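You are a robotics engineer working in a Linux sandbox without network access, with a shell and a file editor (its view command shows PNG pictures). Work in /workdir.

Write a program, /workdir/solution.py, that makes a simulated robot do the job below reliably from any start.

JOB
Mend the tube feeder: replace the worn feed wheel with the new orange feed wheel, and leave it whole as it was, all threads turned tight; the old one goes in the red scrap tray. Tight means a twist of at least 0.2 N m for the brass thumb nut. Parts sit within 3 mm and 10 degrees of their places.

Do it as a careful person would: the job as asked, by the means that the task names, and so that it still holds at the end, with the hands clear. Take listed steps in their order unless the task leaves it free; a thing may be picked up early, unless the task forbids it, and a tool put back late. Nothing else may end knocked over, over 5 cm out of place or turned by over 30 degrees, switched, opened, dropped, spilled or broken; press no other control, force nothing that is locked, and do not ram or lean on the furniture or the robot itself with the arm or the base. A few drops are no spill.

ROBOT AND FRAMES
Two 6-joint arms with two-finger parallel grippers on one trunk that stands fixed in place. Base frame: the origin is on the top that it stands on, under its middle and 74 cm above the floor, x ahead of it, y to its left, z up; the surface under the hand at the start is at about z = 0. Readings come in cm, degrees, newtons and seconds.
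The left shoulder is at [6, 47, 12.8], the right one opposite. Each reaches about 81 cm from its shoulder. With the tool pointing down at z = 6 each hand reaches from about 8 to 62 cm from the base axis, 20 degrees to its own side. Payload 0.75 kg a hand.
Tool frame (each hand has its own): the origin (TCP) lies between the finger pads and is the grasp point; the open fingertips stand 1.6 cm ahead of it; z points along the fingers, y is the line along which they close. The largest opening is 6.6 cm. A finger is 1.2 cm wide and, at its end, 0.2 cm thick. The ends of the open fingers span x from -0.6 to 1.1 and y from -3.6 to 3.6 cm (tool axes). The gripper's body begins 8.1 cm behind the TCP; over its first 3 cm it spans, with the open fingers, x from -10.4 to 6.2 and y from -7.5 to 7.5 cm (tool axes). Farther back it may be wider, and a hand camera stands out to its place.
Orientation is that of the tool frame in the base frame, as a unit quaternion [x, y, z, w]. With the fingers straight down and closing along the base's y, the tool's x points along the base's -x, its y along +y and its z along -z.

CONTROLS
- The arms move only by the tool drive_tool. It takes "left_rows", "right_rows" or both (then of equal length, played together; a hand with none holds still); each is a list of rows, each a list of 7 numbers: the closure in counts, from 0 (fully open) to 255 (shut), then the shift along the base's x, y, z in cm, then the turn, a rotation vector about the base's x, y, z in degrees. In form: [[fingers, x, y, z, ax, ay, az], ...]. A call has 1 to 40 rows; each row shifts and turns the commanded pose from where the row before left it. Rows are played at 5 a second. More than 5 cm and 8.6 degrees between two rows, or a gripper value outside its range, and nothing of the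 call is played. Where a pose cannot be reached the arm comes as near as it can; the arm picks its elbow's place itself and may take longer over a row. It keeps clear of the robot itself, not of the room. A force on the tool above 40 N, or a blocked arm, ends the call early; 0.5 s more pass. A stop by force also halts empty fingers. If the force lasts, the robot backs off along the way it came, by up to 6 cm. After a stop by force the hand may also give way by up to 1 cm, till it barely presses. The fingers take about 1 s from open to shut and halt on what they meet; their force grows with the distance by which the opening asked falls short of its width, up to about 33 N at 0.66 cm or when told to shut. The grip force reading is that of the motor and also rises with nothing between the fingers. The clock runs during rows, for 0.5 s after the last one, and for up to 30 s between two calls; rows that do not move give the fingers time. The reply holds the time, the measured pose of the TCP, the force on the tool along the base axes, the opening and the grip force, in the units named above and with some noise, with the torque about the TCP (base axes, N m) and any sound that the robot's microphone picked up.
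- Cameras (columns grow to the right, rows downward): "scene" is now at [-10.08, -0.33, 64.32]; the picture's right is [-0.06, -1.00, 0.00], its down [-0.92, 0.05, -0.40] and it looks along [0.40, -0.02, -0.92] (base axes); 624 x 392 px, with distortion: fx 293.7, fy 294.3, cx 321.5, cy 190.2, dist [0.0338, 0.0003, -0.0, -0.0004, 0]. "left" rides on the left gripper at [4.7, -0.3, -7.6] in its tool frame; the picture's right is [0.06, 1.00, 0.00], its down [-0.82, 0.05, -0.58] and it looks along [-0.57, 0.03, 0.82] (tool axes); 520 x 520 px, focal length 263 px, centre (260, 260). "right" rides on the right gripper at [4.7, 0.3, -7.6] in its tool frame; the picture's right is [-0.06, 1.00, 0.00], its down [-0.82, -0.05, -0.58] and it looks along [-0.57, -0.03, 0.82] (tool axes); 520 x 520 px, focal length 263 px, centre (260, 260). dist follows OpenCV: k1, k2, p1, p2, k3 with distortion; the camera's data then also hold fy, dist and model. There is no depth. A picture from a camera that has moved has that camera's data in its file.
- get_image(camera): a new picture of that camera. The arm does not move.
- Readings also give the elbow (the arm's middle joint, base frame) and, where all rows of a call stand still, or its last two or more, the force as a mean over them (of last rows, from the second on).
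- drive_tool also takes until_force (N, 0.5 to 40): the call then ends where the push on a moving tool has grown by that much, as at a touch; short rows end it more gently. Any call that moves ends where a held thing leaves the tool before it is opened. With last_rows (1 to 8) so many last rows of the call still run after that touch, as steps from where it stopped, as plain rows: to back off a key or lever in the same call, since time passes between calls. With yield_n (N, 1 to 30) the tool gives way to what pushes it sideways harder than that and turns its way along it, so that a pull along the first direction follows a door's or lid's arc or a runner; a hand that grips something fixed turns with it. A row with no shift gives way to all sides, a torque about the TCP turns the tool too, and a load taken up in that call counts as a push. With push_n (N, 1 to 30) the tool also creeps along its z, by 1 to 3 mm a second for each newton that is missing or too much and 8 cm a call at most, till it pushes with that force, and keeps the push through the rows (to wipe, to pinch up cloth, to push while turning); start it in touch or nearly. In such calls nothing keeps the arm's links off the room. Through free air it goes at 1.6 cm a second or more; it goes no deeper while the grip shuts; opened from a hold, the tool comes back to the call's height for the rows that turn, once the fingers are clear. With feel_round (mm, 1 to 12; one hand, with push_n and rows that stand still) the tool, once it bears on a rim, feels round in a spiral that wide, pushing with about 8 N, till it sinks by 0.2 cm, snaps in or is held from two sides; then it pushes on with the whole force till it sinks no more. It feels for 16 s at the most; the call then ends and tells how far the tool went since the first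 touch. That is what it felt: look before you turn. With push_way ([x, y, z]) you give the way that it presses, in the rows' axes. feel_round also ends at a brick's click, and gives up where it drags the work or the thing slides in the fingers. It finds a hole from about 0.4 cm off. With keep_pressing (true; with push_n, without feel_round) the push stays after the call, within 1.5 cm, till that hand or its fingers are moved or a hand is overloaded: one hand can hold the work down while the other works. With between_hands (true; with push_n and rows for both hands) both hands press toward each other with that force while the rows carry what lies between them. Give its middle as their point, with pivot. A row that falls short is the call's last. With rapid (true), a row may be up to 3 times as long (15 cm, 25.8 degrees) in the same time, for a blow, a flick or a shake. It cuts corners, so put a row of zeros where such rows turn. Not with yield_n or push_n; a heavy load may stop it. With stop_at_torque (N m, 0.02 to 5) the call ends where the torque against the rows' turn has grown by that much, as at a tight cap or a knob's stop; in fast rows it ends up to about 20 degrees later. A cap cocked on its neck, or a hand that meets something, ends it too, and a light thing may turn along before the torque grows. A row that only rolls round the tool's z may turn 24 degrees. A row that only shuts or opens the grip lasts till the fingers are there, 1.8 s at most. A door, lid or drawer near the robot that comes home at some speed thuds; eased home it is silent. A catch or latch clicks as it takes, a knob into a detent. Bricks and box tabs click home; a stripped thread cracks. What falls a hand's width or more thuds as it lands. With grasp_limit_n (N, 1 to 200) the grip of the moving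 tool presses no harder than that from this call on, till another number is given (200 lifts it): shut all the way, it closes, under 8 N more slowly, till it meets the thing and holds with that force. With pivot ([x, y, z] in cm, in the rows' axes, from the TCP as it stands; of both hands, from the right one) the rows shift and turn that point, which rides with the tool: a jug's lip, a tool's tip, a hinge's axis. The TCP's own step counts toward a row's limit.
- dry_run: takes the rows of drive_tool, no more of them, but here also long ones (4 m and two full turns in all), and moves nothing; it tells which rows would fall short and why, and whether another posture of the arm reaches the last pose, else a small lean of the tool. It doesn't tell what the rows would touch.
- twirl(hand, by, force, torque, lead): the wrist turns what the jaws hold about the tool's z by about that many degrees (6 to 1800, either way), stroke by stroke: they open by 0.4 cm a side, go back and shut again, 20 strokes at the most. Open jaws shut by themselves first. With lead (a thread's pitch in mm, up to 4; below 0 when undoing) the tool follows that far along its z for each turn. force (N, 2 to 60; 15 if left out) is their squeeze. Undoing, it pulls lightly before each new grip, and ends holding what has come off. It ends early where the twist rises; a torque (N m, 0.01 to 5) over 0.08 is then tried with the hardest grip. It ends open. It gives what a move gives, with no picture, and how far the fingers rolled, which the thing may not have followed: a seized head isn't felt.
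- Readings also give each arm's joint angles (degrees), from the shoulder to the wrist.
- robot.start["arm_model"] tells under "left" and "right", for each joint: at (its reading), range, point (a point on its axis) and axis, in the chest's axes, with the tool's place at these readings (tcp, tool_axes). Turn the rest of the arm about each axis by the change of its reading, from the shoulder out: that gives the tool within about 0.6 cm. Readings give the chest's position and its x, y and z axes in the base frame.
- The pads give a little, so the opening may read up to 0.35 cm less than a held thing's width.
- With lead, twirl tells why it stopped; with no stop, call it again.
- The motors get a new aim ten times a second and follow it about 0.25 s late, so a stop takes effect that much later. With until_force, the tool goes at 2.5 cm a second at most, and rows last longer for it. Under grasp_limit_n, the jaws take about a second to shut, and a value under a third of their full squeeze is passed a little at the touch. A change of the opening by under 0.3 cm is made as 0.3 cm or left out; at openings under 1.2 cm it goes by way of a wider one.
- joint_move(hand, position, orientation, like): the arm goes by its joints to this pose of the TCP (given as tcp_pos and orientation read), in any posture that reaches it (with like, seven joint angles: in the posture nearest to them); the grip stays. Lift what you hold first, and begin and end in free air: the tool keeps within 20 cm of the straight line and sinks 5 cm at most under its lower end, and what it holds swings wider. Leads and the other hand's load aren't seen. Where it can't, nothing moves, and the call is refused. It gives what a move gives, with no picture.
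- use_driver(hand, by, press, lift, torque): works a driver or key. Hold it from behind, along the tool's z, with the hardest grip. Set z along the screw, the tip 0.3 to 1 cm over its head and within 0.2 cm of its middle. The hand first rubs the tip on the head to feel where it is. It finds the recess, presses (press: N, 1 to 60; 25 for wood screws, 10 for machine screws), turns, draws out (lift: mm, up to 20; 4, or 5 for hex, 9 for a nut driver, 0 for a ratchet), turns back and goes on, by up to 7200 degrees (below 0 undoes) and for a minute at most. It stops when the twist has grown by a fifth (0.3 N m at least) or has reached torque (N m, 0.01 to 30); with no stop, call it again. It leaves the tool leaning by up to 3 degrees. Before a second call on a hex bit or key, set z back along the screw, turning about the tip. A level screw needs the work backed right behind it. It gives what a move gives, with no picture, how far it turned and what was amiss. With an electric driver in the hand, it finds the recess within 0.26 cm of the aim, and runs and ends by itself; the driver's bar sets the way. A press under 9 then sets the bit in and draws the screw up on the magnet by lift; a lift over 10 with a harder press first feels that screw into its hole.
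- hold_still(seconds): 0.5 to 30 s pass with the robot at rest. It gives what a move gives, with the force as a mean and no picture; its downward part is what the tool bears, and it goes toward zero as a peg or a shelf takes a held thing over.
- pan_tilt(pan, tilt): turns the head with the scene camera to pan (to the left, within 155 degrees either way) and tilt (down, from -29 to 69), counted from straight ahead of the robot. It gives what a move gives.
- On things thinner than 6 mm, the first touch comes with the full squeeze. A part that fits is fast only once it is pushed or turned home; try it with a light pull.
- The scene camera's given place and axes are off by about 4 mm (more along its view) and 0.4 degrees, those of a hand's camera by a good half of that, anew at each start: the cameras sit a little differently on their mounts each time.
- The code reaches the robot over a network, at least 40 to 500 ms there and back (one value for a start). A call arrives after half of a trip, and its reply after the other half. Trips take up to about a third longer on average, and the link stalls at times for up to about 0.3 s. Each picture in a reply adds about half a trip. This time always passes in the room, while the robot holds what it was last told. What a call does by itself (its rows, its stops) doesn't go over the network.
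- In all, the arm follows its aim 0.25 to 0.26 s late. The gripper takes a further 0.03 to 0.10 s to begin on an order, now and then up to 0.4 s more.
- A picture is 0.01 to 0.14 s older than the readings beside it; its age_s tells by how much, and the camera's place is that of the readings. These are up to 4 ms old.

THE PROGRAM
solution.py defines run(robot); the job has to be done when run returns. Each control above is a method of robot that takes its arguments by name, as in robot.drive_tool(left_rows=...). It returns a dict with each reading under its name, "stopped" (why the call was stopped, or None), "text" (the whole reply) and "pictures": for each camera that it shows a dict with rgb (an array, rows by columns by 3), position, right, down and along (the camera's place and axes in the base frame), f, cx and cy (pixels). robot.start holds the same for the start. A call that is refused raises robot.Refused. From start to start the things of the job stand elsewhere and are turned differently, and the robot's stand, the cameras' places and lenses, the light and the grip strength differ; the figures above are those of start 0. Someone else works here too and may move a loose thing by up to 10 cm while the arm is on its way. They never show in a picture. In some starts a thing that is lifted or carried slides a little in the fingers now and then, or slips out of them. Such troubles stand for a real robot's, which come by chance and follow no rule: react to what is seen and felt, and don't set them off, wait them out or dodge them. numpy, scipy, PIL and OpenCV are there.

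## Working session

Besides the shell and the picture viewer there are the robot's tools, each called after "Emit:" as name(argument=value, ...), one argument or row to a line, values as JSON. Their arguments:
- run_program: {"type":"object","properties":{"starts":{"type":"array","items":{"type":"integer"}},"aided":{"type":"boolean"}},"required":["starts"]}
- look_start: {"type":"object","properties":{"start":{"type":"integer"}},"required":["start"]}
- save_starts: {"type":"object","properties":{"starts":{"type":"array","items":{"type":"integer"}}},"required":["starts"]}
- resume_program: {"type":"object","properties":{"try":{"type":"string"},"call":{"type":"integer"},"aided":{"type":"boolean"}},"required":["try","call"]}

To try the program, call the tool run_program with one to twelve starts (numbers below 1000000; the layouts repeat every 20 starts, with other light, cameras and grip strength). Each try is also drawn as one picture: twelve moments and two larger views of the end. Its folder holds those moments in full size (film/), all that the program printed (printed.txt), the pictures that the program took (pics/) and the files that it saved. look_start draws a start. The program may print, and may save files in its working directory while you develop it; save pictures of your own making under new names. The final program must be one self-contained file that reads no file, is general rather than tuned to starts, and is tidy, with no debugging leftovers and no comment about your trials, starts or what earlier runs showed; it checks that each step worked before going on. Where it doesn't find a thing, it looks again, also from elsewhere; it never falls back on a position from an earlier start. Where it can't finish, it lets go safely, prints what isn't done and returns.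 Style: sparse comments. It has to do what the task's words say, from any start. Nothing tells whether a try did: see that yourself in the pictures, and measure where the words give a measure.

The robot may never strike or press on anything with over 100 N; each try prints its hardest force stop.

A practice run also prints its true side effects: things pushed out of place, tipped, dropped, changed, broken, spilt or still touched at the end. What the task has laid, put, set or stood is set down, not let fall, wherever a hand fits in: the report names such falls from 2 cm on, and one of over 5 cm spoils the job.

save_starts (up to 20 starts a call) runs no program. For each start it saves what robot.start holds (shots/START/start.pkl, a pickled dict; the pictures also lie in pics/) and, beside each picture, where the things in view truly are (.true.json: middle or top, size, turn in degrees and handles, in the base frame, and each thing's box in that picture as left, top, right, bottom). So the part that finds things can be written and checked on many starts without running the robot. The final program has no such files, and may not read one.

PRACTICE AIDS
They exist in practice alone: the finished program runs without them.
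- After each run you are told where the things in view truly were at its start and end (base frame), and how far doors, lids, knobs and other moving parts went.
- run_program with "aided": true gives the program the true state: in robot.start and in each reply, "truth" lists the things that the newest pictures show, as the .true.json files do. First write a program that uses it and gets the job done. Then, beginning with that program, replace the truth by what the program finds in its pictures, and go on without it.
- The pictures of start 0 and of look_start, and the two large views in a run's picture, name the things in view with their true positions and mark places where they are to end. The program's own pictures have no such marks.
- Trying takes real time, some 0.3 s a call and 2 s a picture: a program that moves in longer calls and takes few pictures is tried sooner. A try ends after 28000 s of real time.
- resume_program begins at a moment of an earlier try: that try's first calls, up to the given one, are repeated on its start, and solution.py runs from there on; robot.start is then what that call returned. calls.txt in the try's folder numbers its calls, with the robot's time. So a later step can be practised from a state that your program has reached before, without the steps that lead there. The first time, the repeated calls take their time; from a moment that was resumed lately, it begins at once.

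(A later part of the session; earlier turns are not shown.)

```bash
cd /workdir && cat src/40_arm.py src/50_room.py
```

```text
# ---------------------------------------------------------------- one arm

class Trouble(Exception):
    """A step can't be done."""


class Slipped(Trouble):
    """The held part has left the fingers."""


class Hopeless(Trouble):
    """Trying again won't help."""


def counts(width):
    return int(round(np.interp(width, (0, 1.0, 1.9, 3.0, 4.0, 5.0, 6.6), (255, 220, 180, 140, 100, 60, 0))))


class Arm:
    """Moves by true poses: joint offsets are learnt from pictures, sag and friction are fed forward."""

    PLAY = np.array([0.24, 0.62, 0.38, 0.08, 0.04, 0.22])
    REACH = 59.8

    def __init__(self, robot, side):
        self.robot, self.side = robot, side
        self.sign = 1 if side == "left" else -1
        self.chain = Chain(robot.start, side)
        self.grip = 0
        self.error = np.zeros(12)
        self.local = np.square([0.3, 0.3, 0.2, 0.4, 0.4, 0.4])
        self.doubt = np.diag(np.r_[np.square([1.5, 0.6, 0.8, 3, 3, 3]), self.local])
        self.mount = self.part = None
        self.rest = upright((20, 35 * self.sign, 26), 0)
        self.take(robot.start)
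        self.last_seen = self.read
        self.slack, self.sag = np.zeros(6), np.array([0, -0.5, -0.75, 0, 0, 0])
        self.aim = self.chain.forward(self.q + self.sag)[0]
        if norm(turn_of(self.aim[:3, :3] @ DOWN.T)) < 3:
            self.aim[:3, :3] = DOWN
        self.sag = self.chain.solve(self.aim, self.q)[0] - self.q

    def take(self, reply):
        side = self.side
        self.read = pose(reply[side + "_tcp_pos"], Rotation.from_quat(reply[side + "_orientation"]).as_matrix())
        self.q = self.chain.solve(self.read, np.array(reply[side + "_joint angles"])[self.chain.used])[0]
        self.width = reply[side + "_gripper_width"]
        self.drag, self.push = norm(reply[side + "_force"][:2]), reply[side + "_force"][2]
        self.twist = -float(np.dot(reply[side + "_torque"], self.read[:3, 2]))

    def touches(self):
        return abs(self.push) > 6.5 or self.drag > 14

    def true_at(self, q):
        return moved(self.chain.forward(q + self.error[:6])[0], self.error[6:])

    @property
    def tool(self):
        return self.true_at(self.q)

    def bearing(self, p):
        return np.degrees(np.arctan2(*(p - self.chain.shoulder)[1::-1]))

    def heading(self, T):
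        """The tool's yaw, counted within the wrist's range."""
        middle = self.bearing(T[:3, 3])
        return middle + wrap(yaw_of(T) - middle)

    @property
    def yaw(self):
        return self.heading(self.tool)

    def stretch(self, T):
        return norm(apply(T, (0, 0, -20)) - self.chain.shoulder)

    def within(self, T):
        """The pose, drawn toward the shoulder as far as it needs to be reached."""
        way = (self.chain.shoulder - T[:3, 3]) * (1, 1, 0)
        while self.stretch(T) > self.REACH:
            T = pose(0.2 * way / norm(way)) @ T
        return T

    def joints_for(self, T, near):
        q, ok = self.chain.solve(moved(T, -self.error[6:]), near + self.error[:6])
        q = q - self.error[:6]
        return q, ok and bool(((q > self.chain.limits[:, 0] + 1) & (q < self.chain.limits[:, 1] - 1)).all())

    def learn(self, seen, noise):
        """Take in a tool pose seen in a picture, with its covariance."""
        step = gap_between(self.last_seen, self.read)
        travel = norm(step[:3]) + norm(step[3:]) / 20
        self.last_seen = self.read
        self.doubt[6:, 6:] += np.diag(self.local) * min(0.002 + travel / 100, 0.3)
        H = np.hstack([self.chain.forward(self.q)[1], np.eye(6)])
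        K = self.doubt @ H.T @ np.linalg.inv(H @ self.doubt @ H.T + noise)
        start = self.error.copy()
        for _ in range(3):
            self.error = start + K @ (gap_between(self.tool, seen) + H @ (self.error - start))
        self.doubt = self.doubt - K @ H @ self.doubt

    def send(self, rows, free=False, **options):
        """Play rows and keep track of the commanded pose; returns why they were cut short, if they were."""
        before, stopped = self.q, None
        for i in range(0, len(rows), 40):
            part = [[int(row[0]), *map(float, row[1:])] for row in rows[i:i + 40]]
            reply = self.robot.drive_tool(**{self.side + "_rows": part}, **options)
            self.take(reply)
            self.grip = part[-1][0]
            for row in part:
                self.aim = moved(self.aim, np.array(row[1:]))
            stopped = reply["stopped"] or ("out of reach" if "out of reach" in reply["text"] else None)
            if stopped:
                self.aim = self.chain.forward(self.q + self.sag)[0]
                break
        lag, step = self.chain.solve(self.aim, self.q)[0] - self.q, self.q - before
        self.slack = np.clip(lag - self.sag, -self.PLAY, self.PLAY)
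        if free and not stopped and not self.touches():
            self.slack += 0.7 * (np.sign(self.slack) * self.PLAY - self.slack) * (step * np.sign(self.slack) > 0.1)
            self.sag = lag - self.slack
        if stopped and "left the tool" in stopped:
            raise Slipped("it slipped out of the fingers")
        return stopped

    def jaw_rows(self, width):
        return [[counts(width), 0, 0, 0, 0, 0, 0]]

    def roll_rows(self, width, by, rise=0.0):
        """Rows that turn the wrist's last joint alone."""
        n = int(abs(by) / 23.5) + 1
        return [[counts(width), *(-self.aim[:3, 2] * rise / n), *(-self.aim[:3, 2] * by / n)]] * n

    def rise_rows(self, width, by):
        n = int(abs(by) / 0.5) + 1
        return [[counts(width), *(-self.aim[:3, 2] * by / n), 0, 0, 0]] * n

    def jaws(self, width):
        self.send(self.jaw_rows(width) * 2)

    def between(self, A, B, step):
        spin = self.heading(B) - self.heading(A)
        gap = gap_between(moved(A, np.r_[0, 0, 0, spin * Z]), B)
        n = int(max(norm(gap[:3]) / step, (abs(spin) + norm(gap[3:])) / 7.5)) + 1
        return [moved(moved(A, np.r_[0, 0, 0, spin * s * Z]), gap * s) for s in np.arange(1, n + 1) / n]

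    def commands(self, goals, step):
        """The poses to ask for, so as to go along straight lines through true poses; None where out of reach."""
        path, q = [], self.q
        for A, B in zip([self.tool, *goals], goals):
            for T in self.between(A, B, step):
                q, ok = self.joints_for(T, q)
                if not ok:
                    return None
                path.append(q)
            path.append(q)
        q, slack, poses = self.q, self.slack, []
        for i, goal in enumerate(path):
            ahead = path[min(i + 2, len(path) - 1)] - q
            slack = slack + (np.sign(ahead) * self.PLAY - slack) * np.clip(np.abs(ahead) / 0.06, 0, 1)
            poses.append(self.chain.forward(goal + self.sag + slack)[0])
            q = goal
        return poses

    def can(self, *goals):
        poses = self.commands(goals, 4)
        if poses is None:
            return False
        poses = poses[::-(len(poses) // 40 + 1)][::-1]
        rows = [[self.grip, *map(float, gap_between(A, B))] for A, B in zip([self.aim] + poses, poses)]
        try:
            return "every row is in reach" in self.robot.dry_run(**{self.side + "_rows": rows})["text"]
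        except self.robot.Refused:
            return False

    def glide(self, *goals, step=2.5, free=True):
        poses = self.commands(goals, step)
        if poses is None:
            raise Trouble(f"the {self.side} arm can't reach {goals[-1][:3, 3].round(1)}")
        rows = []
        for A, B in zip([self.aim] + poses, poses):
            gap = gap_between(A, B)
            parts = int(max(norm(gap[:3]) / 4.8, norm(gap[3:]) / 8.4)) + 1
            rows += [[self.grip, *(gap / parts)]] * parts
        stopped = self.send(rows, free)
        if stopped:
            raise Trouble(f"the {self.side} arm was stopped: {stopped}")

    def settle(self, goal, near=0.06, height=0.15, tries=6, free=True):
        for _ in range(tries):
            gap = gap_between(self.tool, goal)
            if norm(gap[:2]) < near and abs(gap[2]) < height and norm(gap[3:]) < 0.8:
                return
            if self.push > 6.5:
                goal, gap[2] = raised(goal, max(-gap[2], 0) + 0.15), height
            self.glide(raised(goal, -gap[2]) if abs(gap[2]) < 0.7 * height else goal, step=0.8, free=free)

    def lower(self, goal, beyond=0.5, step=0.4, force=7):
        """Go down toward goal till the tool bears on something; returns how far over the goal it rests."""
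        asked = self.tool[2, 3] - goal[2, 3]
        while asked > -beyond:
            asked = max(asked - step, -beyond)
            self.glide(raised(goal, asked), step=0.3, free=False)
            left = self.tool[2, 3] - goal[2, 3]
            say("  lower", round(asked, 2), round(left, 2), self.push, gap_between(goal, self.tool)[:2])
            if left - asked > 0.6 or left - asked > 0.25 and self.push > force:
                break
        return self.tool[2, 3] - goal[2, 3]

    def relax(self):
        self.glide(self.tool, free=False)

    def comes_up(self):
        """Pull lightly on what the fingers hold, and go back if it stays."""
        start, asked = self.tool[2, 3], 0.0
        for by in [0.8] + [0.3] * 8:
            self.send(self.rise_rows(0, by) + self.jaw_rows(0))
            asked += by
            say("  pull", round(asked, 2), round(self.tool[2, 3] - start, 2), self.push, self.width)
            if self.tool[2, 3] - start > 0.55:
                return True
            if self.push < -16:
                break
        self.send(self.rise_rows(0, -min(asked, 1.2)))
        return False

    def grips(self, width):
        return abs(self.width - width + 0.1) < 0.4

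    def picture(self):
        pic = Picture(self.robot.get_image(camera=self.side)["pictures"][self.side])
        if self.mount is None:
            given = inv(self.read) @ pic.given
            fit = fit_edges(pic, inv(given), lambda eye: finger_edges(self.width), (8, 5, 3, 2, 1, 0.7),
                            (0.2, 0.2, 0.25, 0.15, 0.15, 0.15), pose(given[:3, 3]))
            say("mount", self.side, round(fit.share, 2), gap_between(given, inv(fit.pose)))
            if fit.share < 0.5:
                raise Trouble(f"the {self.side} camera doesn't show the fingers clearly")
            self.mount = inv(fit.pose)
        mask_fingers(pic, self.mount, self.width)
        return pic


# ---------------------------------------------------------------- room to move

class Block:
    """A prism with rounded corners that stands on the table; it may lean toward its x (cm a cm)."""

    def __init__(self, T, half, radius, top, lean=0.0):
        T, self.top = level(T, 0), top
        a = np.radians(np.arange(0, 360, 30))
        n = np.c_[np.cos(a), np.sin(a)]
        planes = np.vstack([np.c_[n, -lean * n[:, 0], -np.abs(n) @ half[:2] - radius], (0, 0, 1, -top)])
        self.planes = planes / norm(planes[:, :3], axis=1, keepdims=True) @ inv(T)
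        foot = np.c_[np.sign(n + 1e-6) * half[:2] + radius * n, 0 * a]
        self.hull = apply(T, np.vstack([foot, foot + (lean * top, 0, top)]))


def clearance(points, blocks):
    """The least distance from each set of points to the blocks."""
    each = [(points @ block.planes[:, :3].T + block.planes[:, 3]).max(-1).min(-1) for block in blocks]
    return np.min(each, 0)


@lru_cache
def hand_points(width):
    """Points over the gripper, in the tool's axes."""
    points = []
    for h in (-1.6, -0.6, 0.5, 1.7, 3, 4.5, 6, 7.5):
        near, far, thick = (np.interp(h, (-1.6, 4.5), ends) for ends in ((-0.1, -2.8), (0.9, 2.6), (0.25, 2.8)))
        points += [(x, side * (width / 2 + y), -h) for side in (1, -1) for y in (0, thick)
                   for x in np.linspace(near, far, 2 if h < 0 else 4)]
    for xs, ys, hs in (((-3, 2.5), (-7.5, 7.5), (8, 10.3)), ((4, 6.2), (-1.2, 1.2), (7.5, 9.5)),
                       ((-10.6, -4), (-2.2, 2.2), (9.5, 14)), ((-4, 4), (-4, 4), (15, 23))):
        xs, ys = (np.linspace(a, b, int((b - a) / 2.6) + 2) for a, b in (xs, ys))
        points += [(x, y, -h) for x in xs for y in ys for h in hs]
    return np.array(points)


def clears(tool, width, floor, tips):
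    """Whether the hand is over a floor, with its fingertips at least that high."""
    points = hand_points(width)
    return (apply(tool, points)[:, 2] - floor > np.interp(-points[:, 2], (-1.6, 6), (tips, 0.7))).all()


def robot_blocks(arms):
    blocks = [Block(pose(), (0, 0), radius, top) for radius, top in ((5.1, 4), (4.7, 6.5), (3.2, 10.3))]
    blocks.append(Block(pose(2.5 * X), (0, 0), 1.7, 55, -0.24))
    for arm in arms:
        T = pose(arm.chain.shoulder)
        blocks += [Block(T, (0, 0), 11, 2.5), Block(T, (0, 0), 8.5, 18), Block(pose(-14 * X) @ T, (8, 6), 0, 7)]
    return blocks


def feeder_blocks(T, good):
    sizes = [(0, 0, (4.5, 11.8), 0, PLATE), (0, 0, (4.15, 9.66), 0, DECK), (7.5, -4.5, (3.5, 2.1), 0, 4.5),
             (0, good, (0, 0), 2.2, 7.6), (0, good, (0, 0), 1.0, 9.2)]
    sizes += [(x, y, (0, 0), 0.65, 1.25) for x, y, _ in rectangle(3.61, 10.91, 0)]
    for s in (1, -1):
        sizes += [(3.5 * s, 0, (0.6, 0.45), 0, 7.0), (0, POST * s, (0, 0), 0.8, 11.2), (0, SHAFT * s, (0, 0), 0.5, 10.4)]
    return [Block(T @ pose((x, y, 0)), *size) for x, y, *size in sizes]


class Part:
    """place: its pose when it lies, on a floor of that height; held: its pose in the tool's axes.

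    where: feeder (at home), pin (loose on it), hand, tray, table (upright on it), astray (lying otherwise),
    unseen (not in the last scene picture) or lost.
    """

    def __init__(self, name, shape, home=None, where="feeder"):
        self.name, self.shape, self.home, self.where = name, shape, home, where
        self.place = self.held = None
        self.floor, self.handled, self.missed = 0.0, False, []

    @property
    def span(self):
        return self.shape.span(self.held)

    @property
    def hull(self):
        return apply(self.place, self.shape.hull)

    def blocks(self):
        shape = self.shape
        if shape is TRAY:
            walls = [wall for s in (1, -1) for wall in ((5.35 * s, 0, (0.15, 6.5), 0, 3), (0, 6.35 * s, (5.5, 0.15), 0, 3))]
            return [Block(self.place @ pose((x, y, 0)), *size) for x, y, *size in [(0, 0, (5.5, 6.5), 0, TRAY_FLOOR)] + walls]
        spread = shape.half[2] * np.sin(np.radians(tilt_of(self.place)))
        return [Block(self.place, shape.half, shape.radius + spread, self.hull[:, 2].max())]


def whole_feeder(good):
    """The parts in the order in which they come off."""
    return [Part("left thumb nut", NUT, (0, POST, 11.3)), Part("right thumb nut", NUT, (0, -POST, 11.3)),
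            Part("bridge", BRIDGE, (0, 0, 9.8)), Part("spacer", SPACER, (0, -good, 8.4)), Part("worn wheel", WORN, (0, -good, 6.6))]
```

```bash
cd /workdir && cat src/60_bench.py src/65_plan.py
```

```text
# ---------------------------------------------------------------- what is where

def entry(part):
    """How far over its home the part meets its pin."""
    return part.shape.pin + part.shape.half[2] - part.home[2]


class Bench:
    """Keeps the places of the feeder, its parts and the things round it."""

    def __init__(self, robot):
        self.robot = robot
        self.arms = [Arm(robot, side) for side in ("left", "right")]
        self.feeder = self.good = self.leaflet = self.view = None
        self.head = pose()
        self.tray = Part("scrap tray", TRAY, where="unseen")
        self.parts, self.bad_spots = [], []

    def home(self, part):
        return self.feeder @ pose(part.home)

    def lying(self, *without):
        return [p for p in self.parts + [self.tray] if p not in without and p.where not in ("hand", "lost") and p.place is not None]

    def fixtures(self):
        blocks = robot_blocks(self.arms) + feeder_blocks(self.feeder, self.good)
        return blocks + ([] if self.leaflet is None else [Block(self.leaflet @ pose(9.5 * X), (9.7, 22), 0, 26.7, 0.506)])

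    def blocks(self, *without):
        return self.fixtures() + [block for part in self.lying(*without) for block in part.blocks()]

    def hulls(self, *without, floor=0.0):
        """All that stands higher than a floor, as it would hide things there."""
        parts = [part for part in self.lying(*without) if part.where != "unseen"]
        hulls = [block.hull for block in self.fixtures() + (self.tray.blocks() if self.tray in parts else [])]
        hulls += [part.hull for part in parts if part is not self.tray]
        return [np.maximum(hull, (-np.inf, -np.inf, floor)) for hull in hulls if hull[:, 2].max() > floor + 0.1]

    def feeder_model(self, eye):
        return feeder_edges(eye, self.good, [p for p in self.parts if p.where in ("feeder", "pin")])

    def scene(self):
        pic = Picture(self.robot.get_image(camera="scene")["pictures"]["scene"])
        return View(pic, pic.given @ self.head)

    def find_feeder(self):
        view = self.scene()
        starts = [spun(level(T, 0), flip) for T in view.scan(FEEDER, grid((5, 45), (-25, 25), 0.7)) for flip in (0, 180)]
        fits = [view.fit(lambda eye: feeder_edges(eye, good, whole_feeder(good)), T, (1.5, 1.5, 0.6, 0.5, 0.5, 5), MIDDLE)
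                for T in starts for good in (-SHAFT, SHAFT)]
        if not fits or best_of(fits).share < 0.6:
            return False
        seen = best_of(fits).pose
        self.feeder = level(seen, 0)
        view.cam = self.feeder @ inv(seen) @ view.cam
        self.head = inv(view.pic.given) @ view.cam
        near = np.sign(apply(inv(self.feeder), view.cam[:3, 3])[0])
        rim = np.array([(near * 2.2 * np.cos(a), 2.2 * np.sin(a), z) for a in np.linspace(-0.6, 0.6, 5) for z in (6.2, 6.7, 7.2)])
        orange = [view.sample(view.tones[0] + view.tones[2], apply(self.feeder, rim + y * Y))[0].mean() for y in (-SHAFT, SHAFT)]
        self.good = (-SHAFT, SHAFT)[int(np.argmax(orange))]
        say("feeder", round(best_of(fits).share, 2), self.feeder[:3, 3], round(yaw_of(self.feeder), 1), np.array(orange), self.good)
        self.parts = whole_feeder(self.good)
        for part in self.parts:
            part.place = self.home(part)
        self.parts.append(Part("new wheel", WHEEL, self.parts[-1].home, "unseen"))
        return True

    def take_stock(self):
        """Find the leaflet and the things that stand on the table in a scene picture."""
        view = self.view = self.scene()
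        view.hide(block.hull for block in robot_blocks(self.arms) + feeder_blocks(self.feeder, self.good))
        fit = None if self.leaflet is None else view.fit(leaflet_edges, self.leaflet, (0.5, 0.5, 0.2, 0.5, 0.5, 1))
        if fit is None or fit.share < 0.5:
            found = view.leaflet()
            self.leaflet = self.leaflet if found is None else found
            say("leaflet", fit and round(fit.share, 2), found is not None and (found[:3, 3], round(yaw_of(found))))
        things = [part for part in [self.tray] + self.parts if part.where in ("table", "unseen")]
        for part in things:
            part.where = "unseen"
        for radius in (1.5, 13, 100):
            for part in things:
                if part.where == "unseen":
                    view.hide(self.hulls())
                    fit = view.find(part.shape, places_for(part.shape, part.place, radius), part.place)
                    if fit:
                        say("stock", part.name, radius, fit.pose[:3, 3], round(yaw_of(fit.pose)))
                        part.place, part.where = part.shape.stood(fit.pose, 0), "table"
        say("stock unseen", [p.name for p in things if p.where == "unseen"])
        view.hide(self.hulls())

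    def look(self, arm, wide=False):
        """A picture from the hand: finds the held part in the fingers, and the hand's own pose from the feeder."""
        pic = arm.picture()
        if arm.part:
            self.find_held(arm, pic)
            mask_out(pic, inv(arm.mount) @ arm.part.held, arm.part.shape.hull, 3)
        guess = inv(arm.tool @ arm.mount) @ self.feeder
        starts = [guess] + (search_edges(pic, guess, self.feeder_model) if wide else [])
        fit = best_of(fit_edges(pic, T, self.feeder_model, centre=MIDDLE) for T in starts)
        seen = self.feeder @ inv(arm.mount @ fit.pose)
        gap = gap_between(arm.tool, seen)
        sure = fit.count > 40 and fit.share > (0.6 if fit.count < 120 else 0.5) and (wide or norm(gap[:3]) < 1 and norm(gap[3:]) < 3)
        say("look", arm.side, sure, round(fit.share, 2), int(fit.count), gap, "at", seen[:3, 3] - self.feeder[:3, 3], round(arm.yaw), TRUTH())
        if sure:
            R = self.feeder[:3, :3]
            lever = np.cross(R.T, seen[:3, 3] - (self.feeder @ MIDDLE)[:3, 3]).T
            G = np.block([[R, np.radians(lever)], [0 * R, R]])
            arm.learn(seen, 2 * G @ fit.doubt @ G.T + np.diag(np.square([0.035, 0.035, 0.035, 0.18, 0.18, 0.13])))
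        return View(pic, arm.tool @ arm.mount), sure

    def track(self, arm):
        for wide in (False, True):
            view, sure = self.look(arm, wide)
            if sure:
                return view
        raise Trouble(f"the {arm.side} camera doesn't show the feeder clearly")

    def find_held(self, arm, pic):
        part = arm.part
        if not arm.grips(part.span):
            raise Slipped(f"the {part.name} isn't between the fingers")

        def fit_from(held):
            return part.shape.fit(pic, inv(arm.mount) @ held, (6, 4, 2.5, 1.5, 1, 0.7), (0.4, 0.4, 0.4, 4, 4, 8))

        fit = fit_from(part.held)
        if fit.share < 0.5:
            slides = [pose((x, 0, z)) @ pose(part.held[:3, 3], turn(tip * Y) @ part.held[:3, :3])
                      for x, z, tip in ((0.6, 0, 0), (-0.6, 0, 0), (0, 0.6, 0), (0, -0.6, 0), (0, 0, 12), (0, 0, -12))]
            fit = best_of([fit] + [fit_from(held) for held in slides])
        held = arm.mount @ fit.pose
        say("held", part.name, round(fit.share, 2), int(fit.count), held[:3, 3], "change", gap_between(part.held, held), arm.width)
        if fit.share > 0.3:
            part.held = held

    def note(self, part, T, floor):
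        """Take down where a loose part was seen."""
        part.place, part.floor = part.shape.plain(T, T if part.place is None else part.place), floor
        upright_on_table = floor == 0 and tilt_of(part.place) < 1
        part.where = "tray" if part.shape is WORN and floor == TRAY_FLOOR else "table" if upright_on_table else "astray"
        say("note", part.name, part.where, floor, part.place[:3, 3], round(yaw_of(part.place)), round(tilt_of(part.place)))

    def spot(self, arm, part):
        """Find a part, or the tray, with the hand's camera."""
        if part.where in ("feeder", "pin"):
            fit = self.track(arm).locate(part.shape, part.place, (0.2, 0.2, 0.3, 1, 1, 3), 0.2)
            say("spot", part.name, round(fit.share, 2), int(fit.count), gap_between(self.home(part), fit.pose))
            if part.where == "pin" and fit.share > 0.35:
                part.place = level(fit.pose)
            return
        view = self.look(arm)[0]
        eye = view.cam[:3, 3]
        for radius in (1.5, 12):
            depth = norm(part.place[:3, 3] - eye) + part.shape.half[1] + part.shape.radius + radius
            view.hide(hull for hull in self.hulls(part, floor=part.floor) if norm(hull - eye, axis=1).min() < depth)
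            places = places_for(part.shape, part.place, radius, part.floor, WHOLE_BENCH)
            fit = view.find(part.shape, places, part.place) if part.where == "table" else None
            if part is not self.tray and (fit is None or fit.share < 0.65):
                fit = view.find_fallen(part.shape, places, part.place) or fit
            if fit:
                return self.note(part, fit.pose, part.floor)
        part.where = "unseen" if part.where == "table" else "lost"
        raise Trouble(f"the {part.name} isn't where it was seen")

    def floors(self, shape):
        """For each level on which a thing may have come to rest, the places on it."""
        tops = [(self.feeder, 4.5, 11.8, PLATE), (self.feeder, 4.2, 9.7, DECK)]
        if self.tray.where == "table":
            tops.append((level(self.tray.place, 0), 4.6, 5.6, TRAY_FLOOR))
        return [places_for(shape, area=WHOLE_BENCH)] + [
            apply(T, places_for(shape, floor=z, area=((-x, x), (-y, y)))) for T, x, y, z in tops]

    def sight(self, view, part):
        """Look for a lost part all over a picture from the hand."""
        shape, found = part.shape, []
        for places in self.floors(shape)[:1 if part is self.tray else None]:
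            view.hide(self.hulls(part, floor=places[0, 2]))
            fit = view.find(shape, places) if part is self.tray else view.find_fallen(shape, places)
            if fit:
                found.append((view.merit(shape, fit), fit.pose, places[0, 2]))
        if part.handled:
            view.hide([])
            for height in np.linspace(0, entry(part), 5):
                fit = view.locate(shape, raised(self.home(part), height), (0.15, 0.15, 0.4, 2, 2, 3), 0.3)
                say("  on pin", round(height, 1), round(view.merit(shape, fit), 2), int(fit.count), gap_between(self.home(part), fit.pose))
                if view.merit(shape, fit) > 0.42 and apart(fit.pose, self.home(part)) < 0.35:
                    found.append((view.merit(shape, fit) + 0.1, fit.pose, None))
        if found:
            _, T, floor = max(found, key=lambda x: x[0])
            if floor is None:
                part.place, part.where = level(T), "pin"
            else:
                self.note(part, T, floor)
        return bool(found)


# ---------------------------------------------------------------- choosing grasps, spots and ways

def headroom(part, where):
    return entry(part) + 1.0 if where in ("feeder", "pin") else 6.0 if where == "tray" else 4.5


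def opening(shape, held):
    return round(shape.span(held) + 1.5, 1)


@lru_cache
def grasps(shape):
    """Ways to hold a part, as its pose in the tool's axes; those under one key come to the same thing.

    The neat ones serve at the feeder, the others only to right a part or get it out of a corner.
    """
    def held(p, yaw, lean):
        return pose(p, (turn(yaw * Z) @ turn(lean) @ DOWN).T)

    ahead, leans = (0, (0,)) if shape is NUT else (0.25, (0, -10, 10, 20))
    yaws, ways = (90, 270) if shape is BRIDGE else range(0, 360, 10), {}
    for lean in leans:
        for yaw in yaws:
            key = "neat", lean, yaw % {WHEEL: 60, BRIDGE: 360}.get(shape, 1)
            ways.setdefault(key, []).append(held((ahead, 0, shape.hold + 0.01 * abs(lean)), yaw, -lean * Y))
    if shape is not BRIDGE:
        for lean in [a * Y for a in range(-180, 180, 10)] + [90 * X, -90 * X]:
            ways["odd", *lean] = [held((0.4, 0, 1.0), yaw, lean) for yaw in yaws]
    return ways


def resting(shape, held):
    """The best posture in which a held part can be set on the table, as (new grips till it is upright, pose)."""
    R = DOWN @ held[:3, :3]
    axis = np.cross(Z, R[:, 2]) + 1e-6 * Y
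    for short in (0, 10):
        for tilt, grips in shape.rests.items():
            by = tilt - tilt_of(R)
            T = pose(R=turn((by - np.clip(by, -short, short)) * axis / norm(axis)) @ R)
            T = shape.stood(pose(R=turn(-yaw_of(T) * Z)) @ T, 0)
            if abs(by) < 65 and clears(T @ inv(held), opening(shape, held), 0, -0.5):
                return grips, T
    return np.inf, None


class Planner(Bench):
    RELAY = 25

    def effort(self, arm, part, place, held, where, blocks):
        """How awkward it is to hold the part so in that place; infinite where it can't be done."""
        tool = place @ inv(held)
        stretch = arm.stretch(raised(tool, headroom(part, where)))
        twist = abs(arm.heading(tool) - arm.bearing(tool[:3, 3]))
        if stretch > arm.REACH or twist > 150:
            return np.inf
        points = apply(tool, hand_points(opening(part.shape, held)))
        room = clearance(points, [block for block in blocks if block.top > points[:, 2].min() - 0.15])
        if room < 0.3:
            return np.inf
        if part.shape is NUT and where in ("feeder", "pin"):
            twist += 2 * abs(wrap(yaw_of(tool) - yaw_of(self.feeder), 180))
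        return 3 * max(2 - room, 0) ** 2 + (max(stretch - 52, 0) / 4) ** 2 + (twist / 100) ** 2 + lean_of(tool) / 8

    def placings(self, arm, part, held, place, where, blocks):
        """The turns in which the part may be put in that place, as (effort, its pose), the best first."""
        step = part.shape.period if where == "feeder" or part.shape is BRIDGE else 0
        options = []
        for yaw in range(0, 360, step or 15):
            T = moved(place, np.r_[0, 0, 0, yaw * Z])
            end_for_end = 4 if part.shape is BRIDGE and where == "feeder" and yaw else 0
            options.append((self.effort(arm, part, T, held, where, blocks) + end_for_end, T))
        return sorted((option for option in options if option[0] < np.inf), key=lambda option: option[0])

    def destination(self, part, where):
        if where == "tray":
            return level(self.tray.place, TRAY_FLOOR + part.shape.half[2]), where, self.blocks(part, self.tray)
        return self.home(part), where, self.blocks(part)

    def onward(self, part, where):
        """For each arm and kind of grasp, the effort of getting the part where it belongs."""
        efforts, goal = {}, where != "table" and self.destination(part, where)
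        for key, (held, *_) in grasps(part.shape).items():
            grips, T = resting(part.shape, held)
            relay = self.RELAY * (grips + bool(goal))
            if key[0] == "odd" and T is not None:
                relay += 4 + lean_of(T @ inv(held)) / 8
            for arm in self.arms:
                placings = goal and key[0] == "neat" and self.placings(arm, part, held, *goal)
                efforts[arm, key] = min(placings[0][0], relay) if placings else relay
        return {way: effort for way, effort in efforts.items() if effort < np.inf}

    def picks(self, part, place, where, onward, blocks):
        """The ways to take the part from that place, as (effort, arm, held), the best first."""
        shape, foot, options = part.shape, part.shape.foot(place), []
        for (arm, key), more in onward.items():
            for held in grasps(shape)[key] if key[0] == "neat" or where not in ("feeder", "pin") else ():
                if place[2, :3] @ held[2, :3] < -0.55 and clears(place @ inv(held), opening(shape, held), foot, 0.1):
                    options.append((self.effort(arm, part, place, held, where, blocks) + more, arm, held))
        return sorted((option for option in options if option[0] < np.inf), key=lambda option: option[0])

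    def reaches(self, arm, tool):
        return arm.can(*(arm.within(raised(T, max(17 - T[2, 3], 0))) for T in (arm.tool, tool)), tool)

    def choose_grasp(self, part, where):
        options = self.picks(part, part.place, part.where, self.onward(part, where), self.blocks(part))
        options.sort(key=lambda option: option[0] + 5 * sum(alike(part.place @ inv(option[2]), T, 25) for T in part.missed))
        for effort, arm, held in options[:60]:
            if self.reaches(arm, part.place @ inv(held)):
                say("grasp", part.name, arm.side, round(effort, 1), "yaw", round(arm.heading(part.place @ inv(held))), "lean", round(lean_of(held)), "tool lean", round(lean_of(part.place @ inv(held))))
                return arm, held
        raise Trouble(f"no hand gets at the {part.name}")

    def choose_placing(self, arm, part, where):
        for _, T in self.placings(arm, part, part.held, *self.destination(part, where))[:6]:
            if self.reaches(arm, raised(T, headroom(part, where)) @ inv(part.held)):
                return T
        return None

    def bare_spots(self, part, blocks):
        """Poses on the open table, as (how cramped it is, pose)."""
        shape, spots = part.shape, []
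        places = grid((2, 46), (-40, 40.1), 2.0)
        for yaw in range(0, 180, 15) if shape is BRIDGE else (0,):
            rim, near, far = (places[:, None] + outline(shape.half, shape.radius + r, 0, 1.5) @ turn(yaw * Z).T
                              for r in (0, 1.5, 6))
            room = clearance(rim, blocks + self.bad_spots)
            bare = np.minimum(self.view.mean("table", rim, least=0.9), self.view.mean("table", near, least=0.6))
            cramped = 0.6 * np.maximum(5.5 - room, 0) + 0.3 * np.maximum(10 - clearance(rim, robot_blocks(self.arms)), 0)
            cramped += 100 * np.maximum(0.98 - bare, 0)
            good = (room > 2) & (bare > 0.85) & (self.view.mean("table", far, 1.0) > 0.75)
            spots += [(c, pose(p, turn(yaw * Z))) for c, p in zip(cramped[good], places[good])]
        return spots

    def choose_spot(self, arm, part, then):
        """Where to lay the held part, so that a hand can take it on to where it is wanted then."""
        blocks = self.blocks(part) + [Block(self.feeder, (1.4, 9.5), 0, 12.3)]
        grips, posture = resting(part.shape, part.held)
        if posture is None:
            raise Trouble(f"the {part.name} can't be set down as it is held")
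        onward = self.onward(part, "table" if grips else then)
        users = {arm, min(onward, key=onward.get)[0]} if then != "table" and not grips else {arm}
        limit = self.RELAY * grips or min(onward.values()) + 3
        onward = {way: effort for way, effort in onward.items() if effort < limit}
        spots = []
        for effort, T in self.bare_spots(part, blocks):
            spans = [norm(T[:2, 3] - user.chain.shoulder[:2]) for user in users]
            effort += apart(T, arm.tool) / 8 + sum((max(span - 50, 28 - span, 0) / 4) ** 2 for span in spans)
            spots.append((effort, T @ posture))
        options = []
        for effort, T in sorted(spots, key=lambda spot: spot[0])[:150]:
            for more, S in self.placings(arm, part, part.held, T, "table", blocks)[:6 if grips else 2]:
                picks = self.picks(part, part.shape.plain(S, S), "table", onward, blocks) if grips or then != "table" else [(0,)]
                if picks:
                    options.append((effort + more + picks[0][0], S))
            if sum(option[0] < self.RELAY * (1 + grips) for option in options) >= 24:
                break
        for effort, T in sorted(options, key=lambda option: option[0]):
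            if self.reaches(arm, T @ inv(part.held)):
                say("lay spot", part.name, round(effort, 1), T[:3, 3], "tilt", round(tilt_of(T)), "yaw", round(arm.heading(T @ inv(part.held))), "lean", round(lean_of(T @ inv(part.held))))
                return T
        raise Trouble(f"there is no room on the table for the {part.name}")

    def choose_view(self, point):
        """An arm and a pose from which its camera has a free sight of a point."""
        blocks, options = self.blocks(), []
        for arm in self.arms:
            for yaw in range(0, 360, 30):
                for height in (9, 13, 17):
                    tool = arm.within(upright(point + height * Z, yaw) @ pose(0.4 * height * X))
                    eye = (tool @ arm.mount)[:3, 3]
                    ray = apply(inv(tool @ arm.mount), point)
                    twist = abs(arm.heading(tool) - arm.bearing(tool[:3, 3]))
                    if twist < 150 and ray[2] > 0.85 * norm(ray) and clearance(apply(tool, hand_points(6.6)), blocks) > 2:
                        hidden_by = max(1 - clearance(np.linspace(point + 2 * Z, eye, 20), blocks), 0)
                        options.append((norm(ray) + 6 * hidden_by + (twist / 80) ** 2 + arm.stretch(tool) / 10, arm, tool))
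        for _, arm, tool in sorted(options, key=lambda option: option[0])[:12]:
            if self.reaches(arm, tool):
                return arm, tool
        raise Trouble("no hand gets there to look")

    def travel(self, arm, goal):
        """Go to goal along the lowest way that keeps clear of everything."""
        points, blocks, start = hand_points(round(arm.width, 1)), self.blocks(), arm.tool
        if arm.part:
            points = np.vstack([points, apply(arm.part.held, arm.part.shape.hull)])

        def room(A, B):
            return clearance(np.vstack([apply(T, points) for T in [A] + arm.between(A, B, 1.5)]), blocks)

        least = [min(room(T, T), 1.5) - 0.15 for T in (start, goal)]
        for hub in (None, (20, 22 * arm.sign), (14, 16 * arm.sign), (26, 32 * arm.sign)):
            for z in max(start[2, 3], goal[2, 3]) + np.array([0, 1, 2, 3, 5, 7, 9, 11, 14, 18]):
                up, over = (arm.within(raised(T, min(z, 30) - T[2, 3])) for T in (start, goal))
                way = [up, *(pose((*hub, up[2, 3]), T[:3, :3]) for T in (up, over) if hub), over]
                if (room(start, up) > least[0] and room(over, goal) > least[1]
                        and all(room(A, B) > 1.5 for A, B in zip(way, way[1:])) and arm.can(*way, goal)):
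                    say("travel", arm.side, goal[:3, 3], round(arm.heading(goal)), "via", hub, round(z, 1))
                    return arm.glide(*way, goal)
        raise Trouble(f"the {arm.side} arm finds no clear way")

    def park(self, *arms):
        for arm in arms:
            if norm(gap_between(arm.tool, arm.rest)[:3]) > 3:
                self.travel(arm, arm.rest)
```

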